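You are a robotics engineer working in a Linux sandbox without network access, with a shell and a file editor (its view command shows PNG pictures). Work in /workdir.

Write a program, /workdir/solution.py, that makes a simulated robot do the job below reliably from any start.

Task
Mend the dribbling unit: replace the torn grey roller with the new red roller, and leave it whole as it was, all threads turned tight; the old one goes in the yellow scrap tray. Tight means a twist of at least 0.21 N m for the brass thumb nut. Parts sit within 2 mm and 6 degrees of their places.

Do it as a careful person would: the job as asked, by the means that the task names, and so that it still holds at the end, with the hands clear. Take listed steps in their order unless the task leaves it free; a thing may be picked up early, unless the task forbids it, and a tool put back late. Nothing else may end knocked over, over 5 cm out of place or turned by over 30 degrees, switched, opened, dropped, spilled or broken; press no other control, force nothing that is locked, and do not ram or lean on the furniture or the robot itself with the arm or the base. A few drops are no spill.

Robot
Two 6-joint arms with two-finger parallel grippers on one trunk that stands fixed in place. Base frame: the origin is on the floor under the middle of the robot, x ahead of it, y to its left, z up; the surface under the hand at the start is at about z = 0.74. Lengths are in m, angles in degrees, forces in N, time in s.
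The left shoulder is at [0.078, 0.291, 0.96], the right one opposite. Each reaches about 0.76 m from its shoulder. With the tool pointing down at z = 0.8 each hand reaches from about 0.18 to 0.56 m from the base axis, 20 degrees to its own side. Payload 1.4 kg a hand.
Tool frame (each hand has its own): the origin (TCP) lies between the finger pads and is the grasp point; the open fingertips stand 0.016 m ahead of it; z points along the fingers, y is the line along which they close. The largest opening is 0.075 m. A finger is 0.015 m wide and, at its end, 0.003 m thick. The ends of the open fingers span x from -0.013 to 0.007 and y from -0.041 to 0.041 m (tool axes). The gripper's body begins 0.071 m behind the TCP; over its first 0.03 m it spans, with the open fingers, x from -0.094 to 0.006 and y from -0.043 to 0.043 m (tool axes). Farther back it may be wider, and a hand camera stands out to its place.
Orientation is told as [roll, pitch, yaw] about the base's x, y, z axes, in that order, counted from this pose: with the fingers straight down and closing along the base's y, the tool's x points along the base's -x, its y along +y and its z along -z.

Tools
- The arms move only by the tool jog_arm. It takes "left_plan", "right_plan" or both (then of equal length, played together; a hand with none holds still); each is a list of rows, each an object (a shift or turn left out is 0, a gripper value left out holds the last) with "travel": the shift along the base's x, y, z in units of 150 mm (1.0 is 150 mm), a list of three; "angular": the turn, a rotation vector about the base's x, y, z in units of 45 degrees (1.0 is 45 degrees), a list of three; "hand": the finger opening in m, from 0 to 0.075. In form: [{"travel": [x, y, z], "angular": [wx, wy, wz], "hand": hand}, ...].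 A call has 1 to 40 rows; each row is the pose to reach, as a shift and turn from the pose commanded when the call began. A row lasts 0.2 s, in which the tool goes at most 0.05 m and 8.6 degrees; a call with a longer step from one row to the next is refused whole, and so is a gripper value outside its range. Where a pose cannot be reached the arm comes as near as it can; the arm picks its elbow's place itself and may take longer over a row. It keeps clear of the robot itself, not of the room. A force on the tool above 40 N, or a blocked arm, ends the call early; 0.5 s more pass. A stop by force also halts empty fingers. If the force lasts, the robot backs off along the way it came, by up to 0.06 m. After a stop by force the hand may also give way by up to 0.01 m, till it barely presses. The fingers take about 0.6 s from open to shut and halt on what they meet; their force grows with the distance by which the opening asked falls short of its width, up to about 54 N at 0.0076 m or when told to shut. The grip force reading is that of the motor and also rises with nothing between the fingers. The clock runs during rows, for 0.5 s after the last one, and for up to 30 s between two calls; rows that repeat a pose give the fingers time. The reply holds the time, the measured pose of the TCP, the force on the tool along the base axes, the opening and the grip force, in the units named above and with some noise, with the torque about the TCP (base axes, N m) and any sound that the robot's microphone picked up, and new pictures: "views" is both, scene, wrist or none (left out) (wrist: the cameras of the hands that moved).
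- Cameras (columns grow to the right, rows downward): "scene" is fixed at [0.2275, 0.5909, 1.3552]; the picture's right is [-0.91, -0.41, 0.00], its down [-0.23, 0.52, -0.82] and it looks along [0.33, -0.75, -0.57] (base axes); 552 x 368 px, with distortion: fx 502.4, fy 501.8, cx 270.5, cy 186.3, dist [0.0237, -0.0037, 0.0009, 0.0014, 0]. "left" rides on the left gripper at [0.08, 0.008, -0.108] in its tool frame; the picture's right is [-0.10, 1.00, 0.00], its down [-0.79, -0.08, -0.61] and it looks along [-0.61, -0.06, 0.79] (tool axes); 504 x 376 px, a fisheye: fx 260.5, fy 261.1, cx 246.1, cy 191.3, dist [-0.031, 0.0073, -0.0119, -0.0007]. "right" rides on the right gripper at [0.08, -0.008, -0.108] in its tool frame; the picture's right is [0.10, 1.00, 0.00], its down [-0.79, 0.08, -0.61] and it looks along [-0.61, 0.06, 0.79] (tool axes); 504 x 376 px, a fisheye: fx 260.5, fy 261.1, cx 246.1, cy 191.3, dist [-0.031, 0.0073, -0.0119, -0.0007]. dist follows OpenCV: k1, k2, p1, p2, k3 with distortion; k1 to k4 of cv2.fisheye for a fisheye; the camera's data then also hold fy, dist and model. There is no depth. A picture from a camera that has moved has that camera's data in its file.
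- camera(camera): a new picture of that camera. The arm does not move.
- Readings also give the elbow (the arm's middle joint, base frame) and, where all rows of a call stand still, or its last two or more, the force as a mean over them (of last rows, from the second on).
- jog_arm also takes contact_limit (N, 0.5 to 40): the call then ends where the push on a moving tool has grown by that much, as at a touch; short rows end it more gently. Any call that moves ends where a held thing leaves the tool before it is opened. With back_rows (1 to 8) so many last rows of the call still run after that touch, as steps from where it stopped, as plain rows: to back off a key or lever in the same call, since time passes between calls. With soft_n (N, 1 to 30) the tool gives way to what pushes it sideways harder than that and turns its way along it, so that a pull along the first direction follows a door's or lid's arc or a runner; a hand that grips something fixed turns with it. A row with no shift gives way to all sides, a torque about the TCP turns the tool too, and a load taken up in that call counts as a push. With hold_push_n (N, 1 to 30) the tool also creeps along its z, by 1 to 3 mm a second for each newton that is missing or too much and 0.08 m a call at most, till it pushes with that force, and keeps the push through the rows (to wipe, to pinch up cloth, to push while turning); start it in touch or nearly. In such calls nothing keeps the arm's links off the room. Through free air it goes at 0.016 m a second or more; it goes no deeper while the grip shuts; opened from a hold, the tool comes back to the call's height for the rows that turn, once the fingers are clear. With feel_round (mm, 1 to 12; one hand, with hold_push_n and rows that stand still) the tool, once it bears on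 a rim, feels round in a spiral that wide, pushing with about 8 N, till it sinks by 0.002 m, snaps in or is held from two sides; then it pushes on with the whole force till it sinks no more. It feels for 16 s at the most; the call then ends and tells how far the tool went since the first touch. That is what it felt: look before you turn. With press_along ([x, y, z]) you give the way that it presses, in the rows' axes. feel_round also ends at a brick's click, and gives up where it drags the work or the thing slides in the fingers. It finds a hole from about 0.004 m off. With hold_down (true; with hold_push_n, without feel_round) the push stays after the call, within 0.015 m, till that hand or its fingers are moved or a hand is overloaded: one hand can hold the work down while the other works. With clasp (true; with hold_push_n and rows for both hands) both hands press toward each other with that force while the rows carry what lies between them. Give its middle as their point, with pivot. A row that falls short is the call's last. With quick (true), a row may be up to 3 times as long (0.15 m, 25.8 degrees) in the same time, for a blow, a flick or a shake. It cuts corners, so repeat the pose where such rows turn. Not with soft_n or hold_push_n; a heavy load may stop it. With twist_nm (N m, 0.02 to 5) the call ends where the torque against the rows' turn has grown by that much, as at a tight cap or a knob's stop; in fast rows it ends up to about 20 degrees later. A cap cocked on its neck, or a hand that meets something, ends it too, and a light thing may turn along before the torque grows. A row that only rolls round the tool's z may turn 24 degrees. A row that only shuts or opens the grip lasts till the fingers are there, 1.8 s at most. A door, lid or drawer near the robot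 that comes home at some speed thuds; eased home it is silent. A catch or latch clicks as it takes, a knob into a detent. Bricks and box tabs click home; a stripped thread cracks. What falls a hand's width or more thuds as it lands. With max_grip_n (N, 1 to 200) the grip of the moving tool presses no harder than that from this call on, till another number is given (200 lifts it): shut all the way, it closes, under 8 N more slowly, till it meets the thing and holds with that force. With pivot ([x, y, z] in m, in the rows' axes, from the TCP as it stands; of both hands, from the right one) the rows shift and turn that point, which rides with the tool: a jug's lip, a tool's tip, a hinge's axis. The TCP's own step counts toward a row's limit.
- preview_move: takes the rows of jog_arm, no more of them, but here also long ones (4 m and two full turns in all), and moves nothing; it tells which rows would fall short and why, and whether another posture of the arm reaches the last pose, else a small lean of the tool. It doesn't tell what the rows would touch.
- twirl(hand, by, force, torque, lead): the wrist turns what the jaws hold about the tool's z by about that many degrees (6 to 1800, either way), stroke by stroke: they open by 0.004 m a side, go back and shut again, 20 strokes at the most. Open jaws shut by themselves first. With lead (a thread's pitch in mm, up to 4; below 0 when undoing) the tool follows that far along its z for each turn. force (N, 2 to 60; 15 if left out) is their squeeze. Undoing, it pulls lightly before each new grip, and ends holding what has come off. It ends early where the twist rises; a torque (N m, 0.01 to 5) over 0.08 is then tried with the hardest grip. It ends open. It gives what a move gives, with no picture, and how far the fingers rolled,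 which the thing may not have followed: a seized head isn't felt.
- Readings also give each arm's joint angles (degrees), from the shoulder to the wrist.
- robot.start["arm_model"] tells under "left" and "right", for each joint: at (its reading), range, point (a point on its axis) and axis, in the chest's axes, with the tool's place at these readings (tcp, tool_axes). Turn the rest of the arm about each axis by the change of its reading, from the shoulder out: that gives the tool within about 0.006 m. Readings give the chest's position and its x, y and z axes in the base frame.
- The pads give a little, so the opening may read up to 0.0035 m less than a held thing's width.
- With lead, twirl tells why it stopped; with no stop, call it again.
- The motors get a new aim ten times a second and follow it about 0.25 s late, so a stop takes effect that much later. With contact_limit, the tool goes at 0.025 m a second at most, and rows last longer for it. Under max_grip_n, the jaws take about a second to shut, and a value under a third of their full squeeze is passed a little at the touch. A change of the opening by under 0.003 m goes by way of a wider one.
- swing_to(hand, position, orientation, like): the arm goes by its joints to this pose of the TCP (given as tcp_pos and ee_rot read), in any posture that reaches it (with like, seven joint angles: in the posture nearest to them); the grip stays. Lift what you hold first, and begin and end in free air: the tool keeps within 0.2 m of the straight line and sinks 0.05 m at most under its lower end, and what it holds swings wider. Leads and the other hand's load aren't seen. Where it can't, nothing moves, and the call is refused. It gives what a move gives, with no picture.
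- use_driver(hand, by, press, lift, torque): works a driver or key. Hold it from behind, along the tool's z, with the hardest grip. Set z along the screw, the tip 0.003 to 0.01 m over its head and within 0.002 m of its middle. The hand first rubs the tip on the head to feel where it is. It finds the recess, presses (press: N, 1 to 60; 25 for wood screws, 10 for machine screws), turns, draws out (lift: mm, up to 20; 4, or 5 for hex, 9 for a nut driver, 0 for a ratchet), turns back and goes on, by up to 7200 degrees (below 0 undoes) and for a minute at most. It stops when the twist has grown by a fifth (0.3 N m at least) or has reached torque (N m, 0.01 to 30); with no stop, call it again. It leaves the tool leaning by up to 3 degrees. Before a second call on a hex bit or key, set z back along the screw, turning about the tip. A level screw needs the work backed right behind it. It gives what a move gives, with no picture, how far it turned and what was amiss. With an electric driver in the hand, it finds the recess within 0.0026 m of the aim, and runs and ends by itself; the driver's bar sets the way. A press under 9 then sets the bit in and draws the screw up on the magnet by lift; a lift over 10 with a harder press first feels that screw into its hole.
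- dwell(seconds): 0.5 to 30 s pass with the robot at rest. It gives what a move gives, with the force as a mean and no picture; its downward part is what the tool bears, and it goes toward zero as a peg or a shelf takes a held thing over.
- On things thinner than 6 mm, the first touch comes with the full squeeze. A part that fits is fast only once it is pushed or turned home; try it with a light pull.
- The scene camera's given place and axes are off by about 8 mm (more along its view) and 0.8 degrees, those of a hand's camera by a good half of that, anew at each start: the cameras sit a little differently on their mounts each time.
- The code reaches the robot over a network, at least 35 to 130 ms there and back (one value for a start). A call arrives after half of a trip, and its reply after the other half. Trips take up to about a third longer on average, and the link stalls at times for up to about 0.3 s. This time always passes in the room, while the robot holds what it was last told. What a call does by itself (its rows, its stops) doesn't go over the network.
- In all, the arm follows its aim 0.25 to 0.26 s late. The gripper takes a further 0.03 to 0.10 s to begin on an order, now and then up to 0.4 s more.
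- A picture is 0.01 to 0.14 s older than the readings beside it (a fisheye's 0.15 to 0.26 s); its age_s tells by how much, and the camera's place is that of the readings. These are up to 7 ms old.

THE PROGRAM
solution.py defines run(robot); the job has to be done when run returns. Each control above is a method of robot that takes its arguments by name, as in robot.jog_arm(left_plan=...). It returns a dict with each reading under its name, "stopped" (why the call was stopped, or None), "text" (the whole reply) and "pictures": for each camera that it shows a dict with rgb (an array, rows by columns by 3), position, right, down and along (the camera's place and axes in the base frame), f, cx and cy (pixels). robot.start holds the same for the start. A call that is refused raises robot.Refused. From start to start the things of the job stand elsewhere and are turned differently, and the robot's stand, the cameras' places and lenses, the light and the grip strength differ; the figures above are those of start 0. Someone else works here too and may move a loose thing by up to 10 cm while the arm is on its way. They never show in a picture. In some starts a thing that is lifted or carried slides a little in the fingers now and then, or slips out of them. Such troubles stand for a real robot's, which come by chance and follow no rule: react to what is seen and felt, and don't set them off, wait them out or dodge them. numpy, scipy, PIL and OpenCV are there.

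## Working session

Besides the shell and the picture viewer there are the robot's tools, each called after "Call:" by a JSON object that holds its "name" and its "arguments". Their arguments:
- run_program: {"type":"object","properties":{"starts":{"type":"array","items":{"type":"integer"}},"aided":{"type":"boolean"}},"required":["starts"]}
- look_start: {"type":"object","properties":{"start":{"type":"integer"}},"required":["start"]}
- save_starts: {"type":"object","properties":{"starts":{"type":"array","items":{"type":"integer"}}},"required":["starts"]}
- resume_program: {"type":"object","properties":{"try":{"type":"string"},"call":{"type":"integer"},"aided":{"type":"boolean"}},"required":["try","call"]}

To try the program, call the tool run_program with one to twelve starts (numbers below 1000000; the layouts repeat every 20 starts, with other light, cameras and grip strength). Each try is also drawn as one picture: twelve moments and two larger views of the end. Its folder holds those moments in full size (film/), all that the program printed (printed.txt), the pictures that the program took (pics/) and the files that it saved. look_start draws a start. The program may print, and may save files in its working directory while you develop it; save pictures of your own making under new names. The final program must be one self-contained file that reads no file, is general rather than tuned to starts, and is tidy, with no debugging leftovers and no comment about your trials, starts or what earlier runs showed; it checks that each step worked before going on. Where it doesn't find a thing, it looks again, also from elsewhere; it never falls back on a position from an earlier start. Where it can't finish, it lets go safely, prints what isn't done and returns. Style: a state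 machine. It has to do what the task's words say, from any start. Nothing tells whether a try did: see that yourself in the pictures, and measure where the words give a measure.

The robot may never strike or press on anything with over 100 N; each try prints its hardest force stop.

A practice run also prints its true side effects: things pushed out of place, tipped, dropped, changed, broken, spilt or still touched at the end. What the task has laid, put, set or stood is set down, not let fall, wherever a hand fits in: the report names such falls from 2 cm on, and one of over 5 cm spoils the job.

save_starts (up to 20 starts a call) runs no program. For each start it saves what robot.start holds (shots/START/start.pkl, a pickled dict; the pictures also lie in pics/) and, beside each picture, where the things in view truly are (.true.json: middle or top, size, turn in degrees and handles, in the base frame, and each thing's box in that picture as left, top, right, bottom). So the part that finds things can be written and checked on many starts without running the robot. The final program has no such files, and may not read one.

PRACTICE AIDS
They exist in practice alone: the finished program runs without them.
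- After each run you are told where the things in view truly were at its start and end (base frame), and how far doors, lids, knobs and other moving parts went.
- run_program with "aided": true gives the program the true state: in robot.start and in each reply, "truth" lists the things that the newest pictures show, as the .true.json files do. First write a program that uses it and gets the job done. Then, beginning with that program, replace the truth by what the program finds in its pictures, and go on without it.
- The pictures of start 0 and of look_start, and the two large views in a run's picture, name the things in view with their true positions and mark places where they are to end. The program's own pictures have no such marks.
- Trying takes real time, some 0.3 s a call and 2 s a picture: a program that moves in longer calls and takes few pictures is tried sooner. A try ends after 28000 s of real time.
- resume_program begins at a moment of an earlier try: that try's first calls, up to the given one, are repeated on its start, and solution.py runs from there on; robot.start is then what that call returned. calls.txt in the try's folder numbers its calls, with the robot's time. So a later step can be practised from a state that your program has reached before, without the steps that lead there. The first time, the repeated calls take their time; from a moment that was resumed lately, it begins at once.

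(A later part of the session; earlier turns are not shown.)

```bash
cd /workdir; sed -n '222,345p' runs/023_start6/printed.txt | cut -c1-220
```

```text
 275| ==========> FIT_NEW 696s
 275|   merits [16.0, 16.0] 1s
 275|   merits [12.0, 16.0] 1s
 276|   travel l (239 360 970.0 y-0 t5) lag [-1.1 0.2 0.0] o36.7 F[-0.4 -0.1 -0.6] Tz-0.01 4s
 277|   travel r (363 73 805.7 y-1 t25) lag [0.7 2.6 0.3] o41.8 F[-3.0 -4.9 0.3] Tz0.07 3s
 279|     learn r 0.68 n135 [0.4 -0.0 -0.2 -0.2 -0.6 0.1]
 279|     refit c6 0.61 m0.62 (350 71 753.5 y-90 t1) [-0.3 0.2 1.0 0.0 0.8 0.2]
 279|     refit c6 0.60 m0.62 (349 71 753.6 y-90 t2) [-0.1 -0.0 0.1 0.0 0.1 -0.0]
 279|     refit c6 0.38 m0.46 (350 71 753.4 y90 t1) [0.0 0.0 -0.2 -0.0 -0.2 0.1]
 280|   creep r (362 67 776.9 y-1 t24) lag [-0.2 -1.5 -1.9] o41.8 F[-2.0 -3.4 1.1] Tz-0.06 2s
 282|     learn r 0.73 n96 [-0.7 1.3 -0.5 0.1 -0.3 0.1]
 282|     refit c6 0.57 m0.59 (351 71 752.8 y-90 t1) [1.1 0.0 -0.8 -0.0 -0.9 -0.1]
 283|   creep r (363 73 761.4 y-0 t25) lag [0.1 0.9 -0.7] o41.8 F[-2.3 -4.8 1.0] Tz0.00 1s
 285|   rise r (362 73 793.0 y0 t24) lag [-0.7 0.8 0.8] o24.8 F[3.4 3.5 -1.5] Tz-0.04 1s
 287|     learn r 0.70 n125 [-1.1 0.2 1.1 -0.1 0.8 -0.1]
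 287|     refit c6 0.53 m0.55 (348 72 785.8 y-90 t1) [-0.6 0.9 -0.1 0.0 -0.2 0.6]
 287|   lift new red roller [335  79 783] y176 t8 5s
 287|   choose (500 -49 778.0 y4 t0) 0s
 288|    ! jog_arm ['stopped in row 9 (right hand): the held thing left the tool; the commanded pose is now the measured one']
Trying to fit the new roller: stopped in row 9 (right hand): the held thing left the tool; the commanded pose is now the measured one
 289| ==========> RECOVER 728s
 291|   rise r (415 29 855.8 y40 t12) lag [0.7 -0.6 0.8] o28.3 F[-1.0 0.1 -1.9] Tz-0.04 1s
 293|     learn r 0.73 n385 [-0.9 0.5 0.1 0.2 -0.5 0.3]
 294|   travel r (377 72 848.2 y-19 t22) lag [-0.7 -1.0 -1.8] o75.0 F[3.4 5.1 -0.6] Tz0.00 5s
 296|     learn r 0.71 n184 [-0.1 -0.9 -0.5 -0.1 -0.2 0.2]
 297|   travel r (378 74 849.3 y42 t22) lag [0.1 0.7 -0.7] o75.0 F[0.4 -0.2 -0.7] Tz-0.04 3s
 299|     learn r 0.73 n273 [-0.6 -0.5 -0.4 -0.0 -0.1 0.1]
 299|     refit c6 0.66 m0.68 (375 66 753.8 y-93 t1) [-2.0 0.5 2.6 0.2 1.2 7.0]
 299|     refit c6 0.61 m0.63 (376 66 752.3 y-93 t1) [0.7 -0.1 -1.4 -0.0 -0.3 0.4]
 299|     refit c6 0.41 m0.45 (377 66 755.1 y86 t10) [2.5 -1.0 -7.3 0.1 -10.3 5.2]
 299|     refit c6 0.50 m0.52 (377 66 752.0 y89 t4) [0.0 -0.1 -3.1 0.1 -6.2 3.0]
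 299|     refit c6 0.42 m0.45 (382 65 752.2 y85 t13) [-0.5 0.5 5.8 -2.3 13.2 -14.8]
 299|     refit c6 0.64 m0.67 (375 66 754.4 y-93 t2) [16.3 -5.1 -22.8 -0.8 -18.5 6.7]
 299|     refit c6 0.61 m0.63 (376 66 752.5 y-92 t2) [1.0 -0.3 -1.9 -0.0 -0.5 0.5]
 299|     refit c6 0.40 m0.44 (378 66 753.4 y86 t7) [-5.0 1.6 10.3 2.6 26.8 5.7]
 299|     refit c6 0.56 m0.59 (376 66 752.6 y88 t1) [-1.8 -0.0 -0.7 -0.2 -5.9 1.7]
 299|     refit c6 0.65 m0.67 (375 66 753.5 y-93 t2) [-7.1 2.1 10.7 0.9 21.2 -12.5]
 299|     refit c6 0.61 m0.63 (376 66 752.0 y-93 t2) [0.7 0.1 -1.5 -0.0 -0.4 0.3]
 299|     refit c6 0.31 m0.37 (376 65 748.5 y91 t16) [-7.2 0.9 5.6 1.5 24.9 -7.0]
 299|     refit c6 0.00 m0.08 (400 24 760.5 y-40 t13) [-4.2 4.2 1.1 0.8 2.3 10.0]
 299|     refit c6 0.57 m0.59 (377 67 750.2 y87 t1) [0.0 -0.1 0.2 -0.2 -1.1 6.6]
 299|     refit c6 0.47 m0.52 (376 66 752.5 y87 t0) [-1.0 -1.1 2.3 0.1 1.5 0.6]
 299|     refit c6 0.61 m0.64 (377 67 750.4 y-93 t1) [0.1 -0.2 0.5 -0.0 -0.5 6.8]
 299|     refit c6 0.65 m0.67 (376 66 753.2 y-93 t1) [-1.3 -0.8 2.8 0.1 1.5 0.2]
 299|     refit c6 0.56 m0.58 (377 67 750.3 y87 t2) [1.2 4.1 -10.0 -1.0 -21.1 -12.8]
 299|     refit c6 0.46 m0.52 (376 66 752.4 y87 t2) [-0.9 -1.0 2.1 0.1 1.4 0.5]
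 299|     refit c6 0.61 m0.63 (376 66 752.7 y-92 t3) [9.7 7.7 -18.3 -1.0 -19.0 -11.9]
 299|     refit c6 0.65 m0.67 (375 66 753.5 y-93 t3) [-0.4 0.2 0.9 -0.0 -0.1 -0.6]
 299|     refit c6 0.55 m0.57 (377 67 750.5 y87 t10) [2.3 1.0 -3.2 2.1 40.4 22.1]
 299|     refit c6 0.47 m0.52 (376 66 752.6 y87 t10) [-0.8 -0.9 2.1 0.1 1.2 0.4]
 299|     refit c6 0.30 m0.34 (378 69 746.0 y-119 t41) [3.6 1.9 -4.1 -0.9 -0.5 0.6]
 299|     refit c6 0.57 m0.59 (377 67 750.1 y86 t3) [-0.2 -0.8 1.5 1.5 18.7 -12.9]
 299|     refit c6 0.47 m0.53 (376 66 752.5 y87 t3) [-1.0 -1.1 2.4 0.1 1.8 0.7]
 299|     refit c6 0.00 m0.06 (402 28 759.3 y-38 t17) [-1.9 8.6 -0.2 -1.2 5.2 11.2]
 299|   examine True [377.7 73.0 740.0] (376 66 752.3 y-93 t1) [361  73 753] y173 t18 29s
 299| ==========> FIT_NEW 763s
 299|   merits [16.0, 16.0] 0s
 299|   merits [12.0, 16.0] 1s
 300|   travel r (389 65 804.7 y-3 t24) lag [-0.0 -0.4 -0.4] o42.0 F[-1.1 -1.0 0.1] Tz0.01 15s
 302|     learn r 0.70 n172 [2.0 -1.3 -1.1 0.0 -0.4 0.0]
 302|     refit c6 0.58 m0.61 (375 66 753.2 y-93 t1) [-0.6 -0.2 0.9 0.0 0.5 -0.1]
 302|     refit c6 0.58 m0.61 (375 66 753.3 y-93 t1) [-0.1 -0.0 0.1 0.0 0.0 0.0]
 302|     refit c6 0.39 m0.46 (375 66 753.2 y87 t1) [-0.1 -0.0 -0.0 -0.0 -0.3 0.0]
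 303|   creep r (388 66 779.0 y-2 t24) lag [-0.7 -0.5 -1.1] o42.0 F[-0.4 -2.2 1.4] Tz-0.04 3s
 305|     learn r 0.72 n126 [1.1 -0.1 -0.5 -0.0 -0.4 -0.1]
 305|     refit c6 0.56 m0.58 (376 66 752.8 y-93 t1) [1.0 0.4 -0.5 -0.0 -0.8 -0.2]
 306|   creep r (389 66 760.1 y-2 t24) lag [-1.0 -0.2 -1.6] o42.0 F[-3.6 -4.0 0.8] Tz0.01 2s
 308|   rise r (390 65 791.8 y-3 t24) lag [0.1 -0.8 0.1] o24.7 F[2.9 4.2 -1.7] Tz0.01 1s
 310|     learn r 0.68 n148 [-2.0 0.5 0.0 -0.0 0.6 0.4]
 310|     refit c6 0.50 m0.53 (374 65 784.3 y-92 t1) [-1.1 0.4 0.4 -0.0 -0.2 0.3]
 310|   lift new red roller [360  72 783] y173 t19 5s
 310|   choose (500 -49 778.0 y4 t0) 0s
 311|   travel r (499 -36 828.9 y95 t25) lag [0.0 -0.9 -1.6] o24.7 F[4.3 2.5 -1.1] Tz0.01 7s
 313|     learn r 0.71 n246 [0.9 -1.6 -0.5 -0.2 0.0 -0.1]
 313|     refit c6 0.49 m0.53 (502 -52 821.8 y5 t1) [0.2 -0.9 0.6 -0.4 -0.0 0.1]
 314|   creep r (498 -35 814.5 y94 t25) lag [-0.6 -1.4 -2.0] o24.7 F[2.2 0.9 0.8] Tz0.03 2s
 316|     learn r 0.70 n258 [0.7 -0.3 1.1 -0.0 -0.1 0.0]
 316|     refit c6 0.53 m0.56 (500 -49 808.5 y4 t0) [0.0 0.0 -0.1 0.0 0.0 -0.0]
 317|   creep r (499 -33 805.7 y94 t25) lag [-0.8 -0.6 -1.4] o24.7 F[-1.8 -1.2 -0.1] Tz-0.04 2s
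 319|     learn r 0.69 n261 [0.0 0.1 -0.2 0.1 0.0 -0.1]
 319|     refit c6 0.50 m0.53 (500 -48 798.3 y4 t0) [0.0 -0.0 -0.0 -0.1 -0.0 -0.0]
 320|   rise r (499 -33 811.7 y94 t26) lag [-0.7 -0.4 -1.1] o24.7 F[-0.9 -0.2 -2.5] Tz-0.03 3s
 321|   creep r (498 -34 804.6 y94 t26) lag [-1.4 -0.5 -1.7] o24.7 F[2.6 1.2 0.0] Tz-0.03 2s
 323|     learn r 0.67 n252 [-0.4 0.4 -0.3 0.0 0.1 0.1]
 323|     refit c6 0.51 m0.54 (499 -48 797.0 y4 t0) [-0.0 0.1 -0.0 0.0 -0.0 0.1]
 324|   rise r (499 -34 810.8 y95 t25) lag [-0.5 -0.3 -1.2] o24.7 F[0.7 0.2 -1.1] Tz-0.02 2s
 325|   creep r (498 -34 805.4 y95 t25) lag [-1.6 -0.1 -0.9] o24.7 F[-2.3 -1.1 -0.4] Tz0.05 1s
 327|     learn r 0.67 n253 [0.3 -0.3 0.3 -0.0 -0.1 -0.1]
 327|     refit c6 0.51 m0.54 (500 -49 798.6 y4 t0) [0.0 -0.2 0.1 -0.1 -0.0 -0.0]
 327|   align [1.0 20.6][475 -49 798] y-90 t19 17s
 328|   press r (499 -35 795.9 y94 t25) lag [-0.9 -0.4 -10.7] o24.7 F[0.4 -1.4 0.7] Tz0.01 4s
 329|   press r (499 -35 785.7 y94 t25) lag [-0.6 -0.6 -20.9] o24.7 F[0.8 0.2 5.2] Tz0.02 2s
 330|   lower [1.1 0.7][476 -50 778] y-90 t19 7s
 332|   rise r (499 -35 815.8 y94 t25) lag [0.4 0.2 0.1] o37.0 F[-0.4 -1.0 -1.6] Tz0.00 1s
 334|     learn r 0.69 n288 [-0.5 0.1 -0.5 0.0 -0.0 -0.0]
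 334|     refit c6 0.61 m0.62 (501 -50 779.3 y4 t2) [0.5 -1.3 1.3 -2.0 -0.1 0.0]
 334|   release [401 -47 747] y121 t0 [ 397 -103  747] y114 t0 | [322 -83 751] y-94 t0 | [ 497 -294  757] y-90 t11 | [476 -50 778] y-90 t20 5s
 334| ==========> FIT_BRIDGE 848s
 334|   merits [16.0, 16.0] 0s
 334|   merits [2.0, 16.0] 0s
 335|   travel r (360 -94 810.9 y-1 t30) lag [0.1 -1.7 -1.7] o69.9 F[-1.8 -2.3 1.7] Tz-0.01 3s
 337|     learn r 0.63 n221 [-0.8 0.3 1.3 0.1 0.2 0.0]
 337|     refit c4 0.79 m0.82 (364 -93 739.8 y0 t0) [-0.5 -0.1 0.5 0.1 0.0 0.0]
 338|   creep r (358 -92 786.5 y1 t30) lag [-0.6 -0.8 -1.3] o69.9 F[-0.8 0.1 1.1] Tz-0.01 2s
 340|     learn r 0.58 n180 [0.7 -1.2 -0.6 0.2 -0.4 0.2]
 340|     refit c4 0.80 m0.82 (364 -93 739.2 y0 t0) [-0.2 -0.6 -0.6 0.1 -0.2 0.3]
 341|   creep r (359 -95 767.7 y0 t30) lag [-0.1 -2.1 -1.2] o69.9 F[-0.1 1.7 0.8] Tz0.00 2s
 343|   rise r (359 -93 799.1 y0 t30) lag [0.3 -0.6 0.2] o51.0 F[0.0 1.7 -2.4] Tz-0.01 3s
 345|     learn r 0.51 n142 [0.8 0.1 -1.0 -0.1 0.1 0.2]
 345|     refit c4 0.77 m0.80 (366 -93 770.2 y0 t0) [-0.2 -0.2 0.7 0.0 -0.1 -0.2]
 345|   lift blue clamp bridge [323 -83 782] y-94 t0 7s
 345|   choose (531 -46 786.0 y4 t0) 0s
 346|   travel r (525 -47 859.1 y4 t30) lag [-0.3 -0.4 0.2] o51.0 F[-5.2 -2.8 -1.5] Tz-0.04 8s
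 348|     learn r 0.65 n424 [0.2 0.6 1.4 -0.0 -0.3 -0.2]
 348|     refit c4 0.79 m0.87 (531 -46 832.5 y4 t0) [-0.0 -0.0 -0.1 0.0 0.1 0.0]
 349|   creep r (524 -47 847.1 y4 t30) lag [-1.6 -0.9 -2.7] o51.0 F[1.0 -0.1 -0.3] Tz-0.09 3s
 351|     learn r 0.63 n423 [-0.4 -0.1 -0.4 0.0 0.0 0.0]
 351|     refit c4 0.72 m0.79 (530 -47 818.8 y4 t0) [0.0 0.0 0.0 -0.0 -0.1 -0.0]
 352|   creep r (526 -47 845.1 y4 t30) lag [-1.2 -0.8 -0.5] o51.0 F[-4.8 -3.0 0.0] Tz-0.04 2s
 354|     learn r 0.62 n413 [0.1 0.2 0.2 -0.1 0.0 -0.1]
 354|     refit c4 0.70 m0.78 (532 -46 817.4 y4 t0) [0.0 -0.0 -0.0 0.0 0.0 0.0]
 354|   align [0.3 31.4][491 -50 828] y-90 t0 0s
 355|   press r (526 -47 821.6 y4 t30) lag [-0.5 -0.9 -24.2] o51.0 F[0.2 1.4 4.8] Tz-0.17 8s
 356|   press r (526 -47 821.6 y4 t30) lag [-0.5 -0.9 -24.2] o51.0 F[-1.5 1.5 3.2] Tz-0.09 2s
```

```bash
cd /workdir; sed -n '384,570p' runs/023_start6/printed.txt | cut -c1-200 | grep -v "merits\|learn"
```

```text
 388| ==========> FIT_NUT 977s
 388|   __init__ right -35 85 1s
 389|   travel r (529 -96 855.0 y-31 t30) lag [-1.6 -0.1 -1.3] o38.8 F[3.7 1.8 -0.8] Tz-0.01 4s
 403|   stroke 120  h5.7 r (532 -96 820.0 y-31 t30) lag [1.1 -0.7 -1.3] o26.2 F[-3.9 -5.0 0.6] Tz0.05 [401 -47 747] y121 t0 [ 507 -102  809] y-2 t0 8s
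 406|   stroke 122  h5.3 r (532 -96 819.5 y-32 t30) lag [1.0 -0.7 -1.5] o26.8 F[-3.4 -2.3 0.2] Tz-0.08 [401 -47 747] y121 t0 [ 507 -102  808] y-124 t0 9s
 409|   stroke 122  h5.0 r (532 -96 819.3 y-32 t30) lag [1.2 -0.4 -1.3] o26.3 F[-4.5 -5.9 -0.6] Tz0.00 [401 -47 747] y121 t0 [ 507 -102  808] y112 t0 9s
 412|   stroke 121  h4.7 r (531 -97 819.9 y-31 t30) lag [0.7 -0.9 -0.4] o26.3 F[-3.7 -4.1 0.4] Tz0.05 [401 -47 747] y121 t0 [ 507 -102  808] y-8 t0 9s
 415|   stroke 122  h4.3 r (532 -96 819.1 y-32 t30) lag [0.9 -0.7 -0.8] o26.8 F[3.3 0.7 0.4] Tz-0.04 [401 -47 747] y121 t0 [ 507 -102  807] y-130 t0 8s
 418|   stroke 121  h4.0 r (531 -96 818.2 y-31 t30) lag [0.8 -0.5 -1.4] o25.9 F[-3.3 -3.6 0.1] Tz0.07 [401 -47 747] y121 t0 [ 507 -102  807] y109 t0 7s
 421|   stroke 121  h3.6 r (531 -96 818.0 y-31 t30) lag [0.8 -0.5 -1.3] o26.8 F[-1.3 -3.8 -0.8] Tz0.03 [401 -47 747] y121 t0 [ 507 -102  807] y-12 t0 10s
 424|   stroke 122  h3.3 r (532 -97 818.2 y-32 t30) lag [1.7 -1.2 -0.7] o26.6 F[4.6 2.5 1.4] Tz-0.05 [401 -47 747] y121 t0 [ 507 -102  806] y-134 t0 6s
 427|   stroke 121  h3.0 r (532 -96 817.8 y-31 t30) lag [1.0 -0.4 -0.8] o26.2 F[-1.6 -3.2 0.2] Tz0.04 [401 -47 747] y121 t0 [ 507 -102  806] y106 t0 7s
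 430|   stroke 122  h2.6 r (532 -97 817.0 y-32 t31) lag [1.4 -1.0 -1.3] o26.8 F[5.3 1.7 1.9] Tz-0.07 [401 -47 747] y121 t0 [ 507 -102  806] y-16 t0 6s
 433|   stroke 120  h2.3 r (532 -96 816.1 y-31 t30) lag [1.1 -0.4 -1.9] o26.4 F[-1.2 -3.1 -0.2] Tz0.06 [401 -47 747] y121 t0 [ 507 -102  805] y-137 t0 6s
 436|   stroke 121  h2.0 r (532 -97 816.5 y-31 t30) lag [1.8 -0.8 -1.1] o26.3 F[-4.2 -5.4 0.1] Tz0.06 [401 -47 747] y121 t0 [ 507 -102  805] y103 t0 6s
 439|   stroke 122  h1.6 r (532 -97 816.1 y-32 t30) lag [1.3 -1.0 -1.2] o27.0 F[4.2 1.9 0.8] Tz-0.10 [401 -47 747] y121 t0 [ 507 -102  805] y-19 t0 7s
 442|   stroke 120  h1.3 r (532 -96 816.1 y-31 t30) lag [0.9 -0.4 -0.8] o25.7 F[-4.7 -5.1 0.2] Tz0.06 [401 -47 747] y121 t0 [ 507 -102  804] y-141 t0 7s
 445|   stroke 121  h1.0 r (531 -96 813.5 y-32 t30) lag [0.7 -0.7 -3.0] o26.5 F[-3.7 -3.8 -0.4] Tz0.00 [401 -47 747] y121 t0 [ 507 -102  804] y99 t0 8s
 448|   stroke 121  h0.6 r (532 -96 814.6 y-31 t30) lag [1.1 -0.7 -1.7] o27.0 F[-4.0 -5.2 0.4] Tz0.06 [401 -47 747] y121 t0 [ 507 -102  804] y-22 t0 7s
 451|   stroke 121  h0.3 r (532 -96 814.7 y-31 t30) lag [1.0 -0.4 -1.2] o26.3 F[-4.2 -4.5 0.4] Tz0.09 [401 -47 747] y121 t0 [ 507 -102  803] y-143 t0 7s
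 454|   stroke 122  h0.0 r (532 -96 813.5 y-33 t30) lag [0.9 -0.7 -2.1] o26.5 F[-4.1 -4.6 0.9] Tz-0.08 [401 -47 747] y121 t0 [ 507 -102  803] y95 t0 11s
 457|    ! jog_arm ['stopped in row 2 (right hand): the torque grew by the amount asked; the commanded pose is now the measured one']
 458|   stroke 3 STOP h0.0 r (535 -102 814.2 y87 t30) lag [-0.4 0.5 0.1] o26.2 F[4.7 1.0 2.7] Tz0.34 [401 -47 747] y121 t0 [ 507 -102  803] y87 t0 6s
 462|   tighten True r (533 -103 814.9 y77 t30) lag [-0.8 -0.2 -0.3] o26.5 F[4.9 1.0 1.2] Tz0.62 [401 -47 747] y121 t0 [ 507 -102  803] y85 t0 5s
 465|   rise r (532 -104 843.5 y75 t30) lag [0.0 -0.3 -0.4] o37.7 F[-0.7 -0.8 -2.2] Tz0.01 1s
 465| ==========> FIT_NUT 1152s
 466|   travel r (404 11 805.3 y-1 t29) lag [-0.5 -0.7 -0.1] o41.7 F[-0.5 -0.4 0.8] Tz-0.03 3s
 468|     refit c5 0.00 m0.00 (408 13 740.7 y-0 t1) [-1.4 1.7 -0.4 -0.0 -0.0 0.0]
Trying to screw the thumb nuts on tight: the brass thumb nut is no longer where it was seen
 468| ==========> RECOVER 1160s
 470|   rise r (403 10 855.6 y-0 t30) lag [-0.2 -0.6 0.6] o53.6 F[3.0 2.6 -1.5] Tz-0.07 1s
 473|   travel r (432 -56 850.4 y-37 t22) lag [0.2 -0.5 0.4] o74.6 F[-2.4 -2.6 0.6] Tz0.00 2s
 476|   travel r (432 -55 849.6 y24 t22) lag [-0.2 0.7 -0.5] o74.6 F[2.7 1.9 -0.8] Tz0.04 2s
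 478|     refit c5 0.57 m0.62 (424 -52 760.4 y-0 t179) [-3.1 2.3 5.7 -0.5 0.8 -0.0]
 478|     refit c5 0.61 m0.65 (424 -52 760.6 y-0 t179) [0.2 -0.1 0.2 0.5 0.4 -0.0]
 478|     refit c5 0.62 m0.67 (419 -49 760.5 y-38 t145) [-3.7 2.1 5.5 -0.7 -5.3 2.1]
 478|     refit c5 0.47 m0.51 (418 -50 760.1 y-37 t144) [-0.3 -1.0 -0.4 0.5 -1.6 0.9]
 478|     refit c5 0.54 m0.59 (419 -53 757.9 y32 t148) [-3.6 4.5 3.7 -13.0 -7.4 -8.5]
 478|     refit c5 0.54 m0.58 (419 -54 759.9 y33 t148) [-0.4 -1.1 1.9 2.5 0.2 1.6]
 478|     refit c5 0.49 m0.54 (424 -48 758.5 y-114 t152) [-4.1 1.2 2.2 -1.2 -13.9 6.7]
 478|     refit c5 0.35 m0.38 (423 -49 760.8 y-114 t158) [-1.2 -1.5 2.3 6.0 -2.3 1.3]
 478|     refit c5 0.53 m0.58 (417 -53 756.9 y3 t136) [0.1 0.6 5.3 2.1 15.8 3.3]
 478|     refit c5 0.50 m0.53 (418 -53 758.0 y3 t138) [0.3 -0.1 1.1 0.3 2.7 0.6]
 478|     refit c5 0.56 m0.61 (422 -46 757.4 y-78 t136) [-1.2 -1.3 3.3 15.9 1.2 2.7]
 478|     refit c5 0.29 m0.34 (422 -47 759.1 y-77 t139) [-0.7 -1.3 1.7 3.6 -0.1 1.0]
 478|     refit c5 0.55 m0.60 (417 -47 755.4 y-38 t120) [-3.5 1.9 5.9 0.7 -1.0 2.0]
 478|     refit c5 0.34 m0.38 (417 -48 757.4 y-35 t125) [-0.3 -1.3 1.9 4.6 3.4 2.8]
 478|     refit c5 0.00 m0.00 (410 11 741.2 y-0 t1) [0.5 -0.1 0.2 0.1 0.2 -0.0]
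 478|     refit c5 0.61 m0.65 (424 -52 760.5 y80 t178) [-1.9 -1.2 3.2 0.7 1.5 0.0]
 478|     refit c5 0.57 m0.62 (424 -52 760.7 y80 t179) [-0.3 0.1 0.2 -0.3 -0.1 0.0]
 478|     refit c5 0.58 m0.62 (419 -56 760.9 y40 t146) [-2.4 -1.4 2.8 2.7 -2.9 0.4]
 478|     refit c5 0.48 m0.53 (419 -55 760.5 y39 t146) [-0.2 1.3 -0.4 -2.3 -1.4 -1.8]
 478|     refit c5 0.49 m0.54 (422 -57 759.1 y92 t148) [-5.1 -0.9 2.7 0.8 -13.9 -8.1]
 478|     refit c5 0.40 m0.44 (421 -56 760.3 y91 t152) [-0.8 1.3 1.1 -5.4 -1.5 -2.1]
 478|     refit c5 0.55 m0.59 (418 -55 760.5 y-10 t147) [-3.5 -5.3 5.0 14.9 -3.3 9.9]
 478|     refit c5 0.53 m0.58 (419 -53 759.0 y-11 t147) [0.3 1.2 -1.5 -1.0 -0.4 -0.7]
 478|     refit c5 0.50 m0.53 (418 -53 757.7 y5 t139) [1.4 -1.8 3.6 3.9 19.3 5.9]
 478|     refit c5 0.54 m0.60 (418 -53 757.7 y5 t139) [-0.3 0.0 0.0 -0.3 0.5 -0.2]
 478|     refit c5 0.50 m0.53 (421 -60 757.3 y67 t127) [-0.3 -1.0 3.9 -4.2 7.5 7.5]
 478|     refit c5 0.21 m0.26 (421 -58 757.3 y66 t129) [-0.2 2.0 0.1 -2.4 0.1 -0.9]
 478|     refit c5 0.68 m0.76 (424 -52 740.8 y0 t1) [-0.6 0.1 -0.6 0.6 0.9 0.0]
 478|     refit c5 0.64 m0.73 (424 -52 740.9 y0 t0) [-0.1 -0.0 0.0 -0.7 -0.6 0.0]
 478|     refit c5 0.00 m0.00 (409 11 741.0 y-0 t1) [0.1 -0.2 -0.1 0.0 0.0 -0.0]
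 478|   examine True [432.2 -55.7 740.0] (424 -52 740.9 y0 t0) [401 -47 747] y121 t0 [ 507 -102  803] y85 t0 28s
 478| ==========> FIT_NUT 1194s
 479|   travel r (418 -52 804.6 y-0 t30) lag [-0.4 0.5 -0.7] o42.0 F[-0.6 -0.5 1.8] Tz-0.02 8s
 481|     refit c5 0.70 m0.75 (424 -52 740.2 y0 t0) [-0.2 0.3 -0.7 0.2 -0.2 -0.0]
 482|   creep r (419 -54 777.8 y0 t30) lag [-0.3 -1.8 -0.4] o42.0 F[-0.1 0.9 1.4] Tz-0.06 2s
 484|     refit c5 0.70 m0.74 (423 -52 739.6 y0 t1) [-0.3 -0.3 -0.6 0.0 -0.6 -0.0]
 485|   creep r (417 -52 758.4 y0 t30) lag [-0.9 -1.5 -1.2] o42.0 F[-2.5 -0.9 1.4] Tz0.02 1s
 487|   rise r (418 -49 790.1 y0 t30) lag [-0.7 1.1 0.5] o27.0 F[-0.6 -0.8 -0.9] Tz0.06 1s
 489|     refit c5 0.74 m0.76 (422 -52 770.0 y-0 t1) [-0.1 0.5 0.0 -0.1 -0.0 0.0]
 489|   lift brass thumb nut [399 -48 777] y121 t0 [ 507 -102  803] y85 t0 5s
 489|   choose (528 5 802.0 y64 t0) 0s
 490|   travel r (525 -1 849.4 y65 t29) lag [0.5 -1.0 -0.2] o27.0 F[-1.8 -0.7 0.6] Tz-0.03 5s
 492|     refit c5 0.76 m0.82 (528 6 831.6 y65 t1) [0.2 0.8 -0.5 0.6 -0.3 0.0]
 493|   creep r (523 0 840.7 y64 t29) lag [-1.8 -0.8 -0.8] o27.0 F[-5.1 -2.8 -1.1] Tz0.00 2s
 495|     refit c5 0.77 m0.83 (526 6 821.0 y64 t1) [0.2 0.6 -0.3 0.3 -0.2 -0.0]
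 496|   creep r (527 1 835.8 y65 t29) lag [0.5 0.5 0.4] o27.0 F[-5.3 -2.7 0.4] Tz0.00 2s
 498|     refit c5 0.77 m0.83 (531 8 816.5 y64 t1) [0.2 0.3 -0.2 0.2 -0.1 0.0]
 499|   rise r (526 -0 840.0 y64 t28) lag [-0.7 -0.1 -1.5] o27.0 F[0.1 0.0 -2.3] Tz-0.01 2s
 500|   creep r (523 -3 832.9 y64 t28) lag [-2.0 -1.9 -3.5] o27.0 F[3.0 2.3 0.4] Tz-0.02 1s
 502|     refit c5 0.72 m0.77 (526 4 812.3 y64 t1) [-0.0 0.0 -0.0 -0.3 0.1 0.0]
 503|   rise r (525 -1 840.9 y64 t28) lag [0.6 -0.6 -0.7] o26.8 F[4.7 1.8 -2.1] Tz-0.04 2s
 504|   creep r (523 -2 833.9 y65 t29) lag [-1.0 -1.6 -1.7] o26.8 F[5.1 3.4 -1.1] Tz-0.03 1s
 506|     refit c5 0.74 m0.79 (525 5 812.7 y64 t0) [0.0 0.1 -0.1 0.1 -0.0 -0.0]
 507|   rise r (523 -1 839.2 y65 t29) lag [-0.3 -0.8 -1.6] o26.8 F[-0.3 1.1 -2.7] Tz-0.05 2s
 508|   creep r (524 -1 836.6 y65 t28) lag [-0.6 -1.0 0.1] o26.8 F[-4.7 -2.2 -0.4] Tz-0.05 1s
 510|     refit c5 0.79 m0.84 (527 6 817.9 y64 t1) [0.1 0.3 -0.2 0.4 -0.2 -0.0]
 510|   align [0.5 15.9][507   1 826] y-175 t1 [ 507 -102  803] y85 t0 20s
 511|   press r (524 0 829.8 y65 t29) lag [-0.8 0.0 -8.2] o26.8 F[0.8 -0.1 1.5] Tz-0.04 3s
 512|   press r (523 1 819.9 y65 t29) lag [-1.3 0.7 -18.0] o26.8 F[1.9 -0.8 9.3] Tz0.04 2s
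 513|   lower [3.0 -1.1][507   2 809] y-175 t0 [ 507 -102  803] y85 t0 5s
 515|   rise r (524 -0 849.8 y65 t29) lag [0.5 -0.8 -0.2] o38.8 F[-1.2 0.3 -2.1] Tz-0.01 1s
 517|     refit c5 0.67 m0.78 (527 5 801.8 y64 t1) [-0.4 -0.8 -0.2 -0.5 -0.6 0.0]
 517|   release [507   2 809] y-175 t0 [ 507 -102  803] y85 t0 | [491 -49 797] y-90 t0 | [ 497 -294  757] y-90 t11 | [476 -50 778] y-90 t20 5s
 517| ==========> FIT_NUT 1269s
 517|   __init__ right -25 95 1s
 518|   travel r (522 6 856.2 y-21 t30) lag [-0.6 -0.9 -0.0] o37.9 F[-2.5 -2.3 -0.8] Tz0.04 2s
 532|   stroke 120  h5.7 r (523 7 821.7 y-21 t30) lag [0.1 -0.5 0.4] o27.3 F[-6.1 -4.7 -0.1] Tz-0.02 [507   2 814] y65 t1 [ 507 -102  803] y85 t0 5s
 535|   stroke 122  h5.3 r (522 8 816.1 y-23 t29) lag [-0.5 0.6 -4.8] o26.0 F[4.8 2.2 -0.7] Tz-0.01 [507   2 809] y-60 t0 [ 507 -102  803] y85 t0 8s
 538|    ! jog_arm ['stopped in row 5 (right hand): the torque grew by the amount asked; the commanded pose is now the measured one']
 539|   stroke 18 STOP h5.3 r (527 -0 813.9 y82 t29) lag [-0.7 0.4 -0.2] o26.9 F[6.3 2.5 2.0] Tz0.07 [507   2 809] y-77 t0 [ 507 -102  803] y85 t0 6s
 555|   tighten False r (524 4 819.0 y50 t30) lag [0.1 2.2 -1.5] o26.6 F[-0.3 -0.2 -3.4] Tz0.12 [507   2 808] y-120 t0 [ 507 -102  803] y85 t0 16s
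 571|   tighten False r (524 2 819.3 y37 t30) lag [0.3 -0.0 -1.3] o26.5 F[3.1 1.0 -3.0] Tz0.08 [507   2 808] y-162 t0 [ 507 -102  803] y85 t0 16s
 587|   tighten False r (521 3 819.1 y25 t30) lag [-1.4 0.1 -1.4] o26.5 F[-3.3 -2.5 0.2] Tz0.04 [507   2 808] y157 t0 [ 507 -102  803] y85 t0 16s
 590|   stroke 121  h4.9 r (523 7 818.4 y-22 t30) lag [-0.1 -0.1 -2.1] o26.7 F[-5.0 -6.3 -1.0] Tz0.01 [507   2 808] y36 t0 [ 507 -102  803] y85 t0 7s
 593|   stroke 121  h4.6 r (522 8 815.0 y-21 t29) lag [-1.0 0.9 -5.2] o26.9 F[-4.9 -6.6 -1.3] Tz0.09 [507   2 808] y-85 t0 [ 507 -102  803] y85 t0 10s
 596|   stroke 121  h4.3 r (523 8 815.2 y-21 t29) lag [0.1 0.4 -4.7] o25.9 F[-5.3 -6.8 -2.3] Tz0.03 [507   2 807] y154 t0 [ 507 -102  803] y85 t0 10s
 599|   stroke 121  h3.9 r (523 7 817.9 y-22 t30) lag [0.3 -0.1 -1.6] o27.0 F[5.0 3.2 1.1] Tz-0.01 [507   2 807] y32 t0 [ 507 -102  803] y85 t0 7s
 602|    ! jog_arm ['stopped in row 4 (right hand): the torque grew by the amount asked; the commanded pose is now the measured one']
 603|   stroke 12 STOP h3.9 r (527 -2 813.7 y87 t29) lag [-0.4 0.2 -0.1] o26.5 F[6.5 2.9 2.7] Tz0.13 [507   2 807] y19 t0 [ 507 -102  803] y85 t0 6s
 619|   tighten False r (524 2 817.4 y49 t30) lag [-0.4 0.3 -1.7] o26.1 F[3.4 2.4 -2.7] Tz0.05 [507   2 807] y-24 t0 [ 507 -102  803] y85 t0 18s
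 635|   tighten False r (523 3 818.0 y38 t30) lag [-0.8 0.8 -1.2] o26.4 F[-5.8 -3.5 -5.5] Tz0.08 [507   2 807] y-67 t0 [ 507 -102  803] y85 t0 17s
 651|   tighten False r (521 4 817.7 y24 t29) lag [-1.8 0.3 -1.4] o26.9 F[-5.5 -4.6 0.5] Tz0.09 [507   2 806] y-110 t0 [ 507 -102  803] y85 t0 17s
 654|   stroke 121  h3.6 r (524 7 818.3 y-22 t30) lag [1.0 -0.6 -0.9] o26.4 F[4.8 4.8 2.9] Tz-0.08 [507   2 806] y128 t0 [ 507 -102  803] y85 t0 7s
 657|   stroke 122  h3.2 r (522 7 815.1 y-22 t29) lag [-0.4 -0.0 -3.7] o25.9 F[5.5 4.5 0.3] Tz-0.08 [507   2 806] y7 t0 [ 507 -102  803] y85 t0 9s
 660|    ! jog_arm ['stopped in row 4 (right hand): the torque grew by the amount asked; the commanded pose is now the measured one']
 661|   stroke 21 STOP h3.2 r (526 -1 813.1 y78 t29) lag [-0.8 0.5 -0.3] o27.0 F[5.9 2.2 2.6] Tz0.12 [507   2 806] y-14 t0 [ 507 -102  803] y85 t0 7s
 677|   tighten False r (524 2 815.0 y49 t30) lag [-0.5 0.2 -3.4] o26.4 F[6.5 3.2 -1.7] Tz0.08 [507   2 806] y-57 t0 [ 507 -102  803] y85 t0 16s
 693|   tighten False r (523 3 817.8 y38 t30) lag [-0.4 1.1 -0.7] o26.7 F[-0.2 -0.1 -3.2] Tz0.08 [507   2 805] y-99 t0 [ 507 -102  803] y85 t0 16s
 709|   tighten False r (522 4 818.6 y25 t30) lag [-0.5 0.4 0.2] o26.8 F[1.9 2.6 4.1] Tz0.06 [507   2 805] y-142 t0 [ 507 -102  803] y85 t0 17s
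 712|   stroke 121  h2.8 r (523 7 814.8 y-21 t30) lag [0.1 0.2 -3.6] o27.1 F[3.7 2.4 0.6] Tz0.06 [507   2 805] y97 t0 [ 507 -102  803] y85 t0 10s
 715|   stroke 121  h2.5 r (523 7 815.5 y-22 t30) lag [0.1 -0.2 -2.6] o26.0 F[-6.0 -6.7 0.6] Tz0.07 [507   2 805] y-24 t0 [ 507 -102  803] y85 t0 10s
 718|   stroke 121  h2.2 r (523 7 816.3 y-22 t30) lag [0.4 -0.2 -1.4] o26.7 F[-3.1 -4.7 -0.6] Tz0.03 [507   2 804] y-145 t0 [ 507 -102  803] y85 t0 10s
 721|    ! jog_arm ['stopped in row 4 (right hand): the torque grew by the amount asked; the commanded pose is now the measured one']
 722|   stroke 11 STOP h2.1 r (527 -2 813.6 y88 t29) lag [-0.3 0.1 -0.1] o26.5 F[-3.3 -0.3 0.6] Tz0.10 [507   2 804] y-161 t0 [ 507 -102  803] y85 t0 8s
 738|   tighten False r (524 2 814.8 y49 t30) lag [-0.4 0.5 -2.6] o26.2 F[4.0 2.6 -3.1] Tz0.05 [507   2 804] y155 t0 [ 507 -102  803] y85 t0 21s
 754|   tighten False r (523 4 816.3 y37 t30) lag [-0.6 1.3 -1.1] o26.4 F[0.2 0.3 -3.2] Tz0.09 [507   2 804] y112 t0 [ 507 -102  803] y85 t0 19s
 770|   tighten False r (523 3 817.0 y24 t30) lag [0.1 0.1 -0.4] o26.7 F[-5.6 -4.2 0.0] Tz0.09 [507   2 804] y69 t0 [ 507 -102  803] y85 t0 17s
 773|   stroke 121  h1.8 r (523 7 815.9 y-22 t30) lag [0.1 -0.3 -1.5] o26.8 F[-6.6 -5.9 -0.4] Tz0.01 [507   2 804] y-53 t0 [ 507 -102  803] y85 t0 7s
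 776|    ! jog_arm ['stopped in row 3 (right hand): the torque grew by the amount asked; the commanded pose is now the measured one']
 777|   stroke 15 STOP h1.7 r (527 -2 813.3 y84 t29) lag [-0.2 -0.1 -0.1] o25.9 F[-0.3 0.8 0.0] Tz-0.05 [507   2 804] y-66 t0 [ 507 -102  803] y86 t0 7s
 793|   tighten False r (524 3 816.2 y49 t30) lag [0.2 1.8 -0.8] o26.7 F[-3.0 0.1 -1.3] Tz0.07 [507   2 803] y-108 t0 [ 507 -102  803] y86 t0 17s
 809|   tighten False r (524 3 816.2 y37 t30) lag [0.4 0.6 -0.8] o25.7 F[5.9 3.4 -0.4] Tz0.07 [507   2 803] y-149 t0 [ 507 -102  803] y86 t0 22s
 825|   tighten False r (522 4 816.1 y24 t30) lag [-1.0 0.4 -1.0] o26.2 F[-3.2 -1.5 -0.4] Tz0.07 [507   2 803] y168 t0 [ 507 -102  803] y86 t0 19s
 828|   stroke 121  h1.4 r (522 7 814.3 y-21 t30) lag [-0.4 0.3 -2.7] o25.7 F[-5.2 -8.4 -0.5] Tz0.11 [507   2 803] y47 t0 [ 507 -102  803] y86 t0 10s
 831|    ! jog_arm ['stopped in row 2 (right hand): the torque grew by the amount asked; the commanded pose is now the measured one']
 832|   stroke 3 STOP h1.4 r (528 -0 816.3 y97 t30) lag [-0.6 0.3 0.1] o26.8 F[7.5 2.9 3.6] Tz0.11 [507   2 803] y44 t0 [ 507 -102  803] y86 t0 6s
 839|   tighten True r (525 -0 815.1 y78 t30) lag [-1.0 -0.7 -1.6] o26.1 F[4.3 1.0 -1.5] Tz0.42 [507   2 803] y38 t0 [ 507 -102  803] y86 t0 9s
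 842|   rise r (526 -0 844.2 y76 t30) lag [0.8 -0.5 -0.5] o37.9 F[4.6 2.8 -1.4] Tz-0.01 1s
 842| ==========> INSPECT 1710s
 843|   travel r (513 -49 873.2 y-25 t22) lag [-0.9 -1.1 -1.8] o74.8 F[4.5 2.8 -0.3] Tz0.01 2s
 846|   travel r (513 -49 873.5 y36 t22) lag [-0.9 -1.0 -1.5] o74.8 F[5.4 4.5 0.1] Tz0.00 2s
 848|     refit c5 0.59 m0.69 (535 -99 796.0 y4 t1) [-0.2 -0.4 0.0 0.3 0.6 -0.0]
 848|     refit c5 0.57 m0.63 (535 -99 795.7 y4 t0) [0.3 -0.8 -0.3 0.0 0.1 0.0]
 848|     refit c5 0.56 m0.62 (528 5 796.2 y4 t0) [0.2 -0.3 0.2 0.1 0.1 0.0]
 848|     refit c5 0.58 m0.69 (528 5 796.1 y4 t0) [-0.0 -0.6 0.1 0.1 0.1 0.0]
 848|     refit c4 0.68 m0.68 (531 -46 786.1 y4 t0) [-0.1 0.1 0.1 0.1 0.0 -0.1]
 848|     refit c4 0.63 m0.65 (531 -46 786.0 y5 t1) [-0.0 0.5 -0.0 0.7 -0.5 0.4]
 848|     refit c6 0.58 m0.59 (501 -49 776.7 y5 t1) [0.9 -0.2 -1.3 1.1 0.1 0.5]
 848|     refit c6 0.60 m0.62 (501 -49 776.6 y4 t1) [0.8 0.2 -1.4 -1.5 -0.1 -0.7]
 849|   travel r (539 -294 849.0 y-72 t22) lag [-0.2 -0.8 -1.0] o74.8 F[-3.9 -0.9 0.9] Tz0.03 4s
 852|   travel r (539 -293 849.4 y-11 t22) lag [0.4 0.5 -0.6] o74.8 F[4.7 0.1 0.1] Tz0.00 4s
 854|     refit c3 0.36 m0.43 (539 -291 755.4 y4 t0) [-0.1 2.1 -3.7 1.9 0.1 -0.1]
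 854|     refit c3 0.37 m0.44 (541 -291 754.6 y4 t0) [1.5 1.7 -4.5 1.4 0.1 -0.1]
 854| ==========> REMOVE_NUT 1737s
 854|   __init__ right -35 85 1s
```

```bash
cd /workdir; ls runs/023_start4 | head -40; grep -h "tighten True\|STOP\|Trying" runs/023_start4/printed.txt runs/023_start6/printed.txt | cut -c1-190 | grep -v "tighten False" | head -50
```

```text
calls.txt
ck_029_REMOVE_NUT.pkl
ck_117_REMOVE_NUT.pkl
ck_194_RECOVER.pkl
ck_204_REMOVE_NUT.pkl
ck_227_REMOVE_BRIDGE.pkl
ck_251_SCRAP_OLD.pkl
ck_275_FIT_NEW.pkl
ck_316_FIT_BRIDGE.pkl
ck_352_FIT_NUT.pkl
ck_392_FIT_NUT.pkl
ck_521_FIT_NUT.pkl
ck_551_FIT_NUT.pkl
ck_626_INSPECT.pkl
film
film.png
log.pkl
pics
printed.txt
solution.py
Trying to take the thumb nuts off: the fingers do not hold the brass thumb nut
 456|   stroke 61 STOP h0.5 l (508 -0 813.4 y-35 t30) lag [0.1 0.7 -0.1] o25.9 F[1.5 -1.0 0.2] Tz0.09 [390 155 747] y134 t0 [507  -2 803] y-73 t0 8s
 508|   stroke 65 STOP h0.3 l (508 -0 813.2 y-39 t30) lag [0.4 0.5 -0.2] o26.1 F[0.3 0.5 -0.3] Tz-0.01 [390 155 747] y134 t0 [507  -2 803] y101 t0 8s
 518|   tighten True l (508 -2 815.7 y2 t31) lag [0.9 0.7 0.1] o26.9 F[1.9 -4.2 1.2] Tz0.48 [390 155 747] y134 t0 [507  -2 803] y88 t0 6s
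 618|   stroke 114 STOP h0.0 l (509 107 815.5 y-78 t30) lag [0.1 -0.1 -0.0] o27.0 F[-0.6 -0.4 0.8] Tz0.03 [507 102 803] y112 t0 [507  -2 803] y87 t0 8s
 623|   tighten True l (507 101 815.7 y21 t30) lag [0.0 0.9 0.4] o26.8 F[3.9 -3.4 0.8] Tz0.56 [507 102 803] y105 t0 [507  -2 803] y87 t0 7s
Trying to fit the new roller: stopped in row 9 (right hand): the held thing left the tool; the commanded pose is now the measured one
 458|   stroke 3 STOP h0.0 r (535 -102 814.2 y87 t30) lag [-0.4 0.5 0.1] o26.2 F[4.7 1.0 2.7] Tz0.34 [401 -47 747] y121 t0 [ 507 -102  803] y87 t0 6s
 462|   tighten True r (533 -103 814.9 y77 t30) lag [-0.8 -0.2 -0.3] o26.5 F[4.9 1.0 1.2] Tz0.62 [401 -47 747] y121 t0 [ 507 -102  803] y85 t0 5s
Trying to screw the thumb nuts on tight: the brass thumb nut is no longer where it was seen
 539|   stroke 18 STOP h5.3 r (527 -0 813.9 y82 t29) lag [-0.7 0.4 -0.2] o26.9 F[6.3 2.5 2.0] Tz0.07 [507   2 809] y-77 t0 [ 507 -102  803] y85 t0 6s
 603|   stroke 12 STOP h3.9 r (527 -2 813.7 y87 t29) lag [-0.4 0.2 -0.1] o26.5 F[6.5 2.9 2.7] Tz0.13 [507   2 807] y19 t0 [ 507 -102  803] y85 t0 6s
 661|   stroke 21 STOP h3.2 r (526 -1 813.1 y78 t29) lag [-0.8 0.5 -0.3] o27.0 F[5.9 2.2 2.6] Tz0.12 [507   2 806] y-14 t0 [ 507 -102  803] y85 t0 7s
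 722|   stroke 11 STOP h2.1 r (527 -2 813.6 y88 t29) lag [-0.3 0.1 -0.1] o26.5 F[-3.3 -0.3 0.6] Tz0.10 [507   2 804] y-161 t0 [ 507 -102  803] y85 t0 8s
 777|   stroke 15 STOP h1.7 r (527 -2 813.3 y84 t29) lag [-0.2 -0.1 -0.1] o25.9 F[-0.3 0.8 0.0] Tz-0.05 [507   2 804] y-66 t0 [ 507 -102  803] y86 t0 7s
 832|   stroke 3 STOP h1.4 r (528 -0 816.3 y97 t30) lag [-0.6 0.3 0.1] o26.8 F[7.5 2.9 3.6] Tz0.11 [507   2 803] y44 t0 [ 507 -102  803] y86 t0 6s
 839|   tighten True r (525 -0 815.1 y78 t30) lag [-1.0 -0.7 -1.6] o26.1 F[4.3 1.0 -1.5] Tz0.42 [507   2 803] y38 t0 [ 507 -102  803] y86 t0 9s
1220|   stroke 121 STOP h0.0 r (532 -96 814.2 y-31 t30) lag [0.1 0.0 -0.0] o26.5 F[0.4 -0.5 0.4] Tz0.03 [390  16 747] y-108 t0 [ 507 -102  803] y-85 t0 11s
1227|   tighten True r (533 -102 813.8 y68 t30) lag [-0.3 0.7 -1.4] o26.9 F[6.2 0.9 -0.7] Tz0.48 [390  16 747] y-108 t0 [ 507 -102  803] y-98 t0 12s
1313|   stroke 9 STOP h3.0 r (528 -1 813.3 y91 t29) lag [-0.8 0.2 -0.3] o25.9 F[-8.4 -3.6 1.1] Tz0.10 [507   2 806] y-93 t0 [ 507 -102  803] y-98 t0 9s
1365|   stroke 12 STOP h2.9 r (527 -1 813.3 y88 t29) lag [-0.5 0.1 -0.2] o26.4 F[6.6 2.3 2.8] Tz0.14 [507   2 806] y125 t0 [ 507 -102  803] y-98 t0 8s
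1435|   stroke 78 STOP h0.7 r (523 3 815.6 y21 t30) lag [-0.1 -0.0 -0.0] o25.9 F[0.9 0.9 0.9] Tz-0.04 [507   2 803] y-93 t0 [ 507 -102  803] y-98 t0 15s
1440|   tighten True r (526 1 815.4 y84 t30) lag [-0.8 0.7 -0.5] o26.0 F[6.4 2.7 0.3] Tz0.48 [507   2 803] y-100 t0 [ 507 -102  803] y-98 t0 11s
1810|   stroke 118 STOP h0.0 r (532 -98 814.7 y-29 t31) lag [0.2 0.1 -0.1] o25.8 F[0.0 0.2 1.4] Tz-0.01 [389  16 747] y-34 t0 [ 507 -102  803] y108 t0 9s
1819|   tighten True r (532 -103 814.4 y62 t30) lag [-0.1 -0.6 -0.9] o25.7 F[4.9 0.4 -1.9] Tz0.42 [389  16 747] y-34 t0 [ 507 -102  803] y95 t0 13s
1918|   stroke 98 STOP h0.0 r (522 5 813.7 y-4 t30) lag [-0.2 0.4 -0.1] o26.2 F[-4.8 -3.6 0.2] Tz0.09 [507   2 803] y34 t0 [ 507 -102  803] y95 t0 9s
1926|   tighten True r (525 -0 813.8 y70 t30) lag [-0.7 -1.1 -1.4] o25.6 F[-5.1 -4.0 -4.8] Tz0.44 [507   2 803] y31 t0 [ 507 -102  803] y95 t0 13s
2302|   stroke 19 STOP h0.0 r (533 -105 813.5 y70 t29) lag [-0.5 0.4 0.0] o25.8 F[3.9 1.3 0.5] Tz0.09 [389  17 747] y-117 t0 [ 507 -102  803] y-79 t0 8s
2322|   tighten True r (534 -102 814.8 y66 t31) lag [1.2 1.0 -0.4] o26.7 F[1.5 -0.8 -3.8] Tz0.66 [389  17 747] y-117 t0 [ 507 -102  803] y-107 t0 6s
2436|   stroke 115 STOP h0.0 r (523 6 814.4 y-15 t31) lag [0.1 0.0 -0.1] o25.6 F[0.1 0.9 0.1] Tz0.03 [507   2 803] y53 t0 [ 507 -102  803] y-107 t0 12s
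2442|   tighten True r (526 2 814.5 y81 t30) lag [-0.7 1.1 -0.8] o25.9 F[3.1 0.9 -0.1] Tz0.42 [507   2 803] y43 t0 [ 507 -102  803] y-107 t0 11s
```

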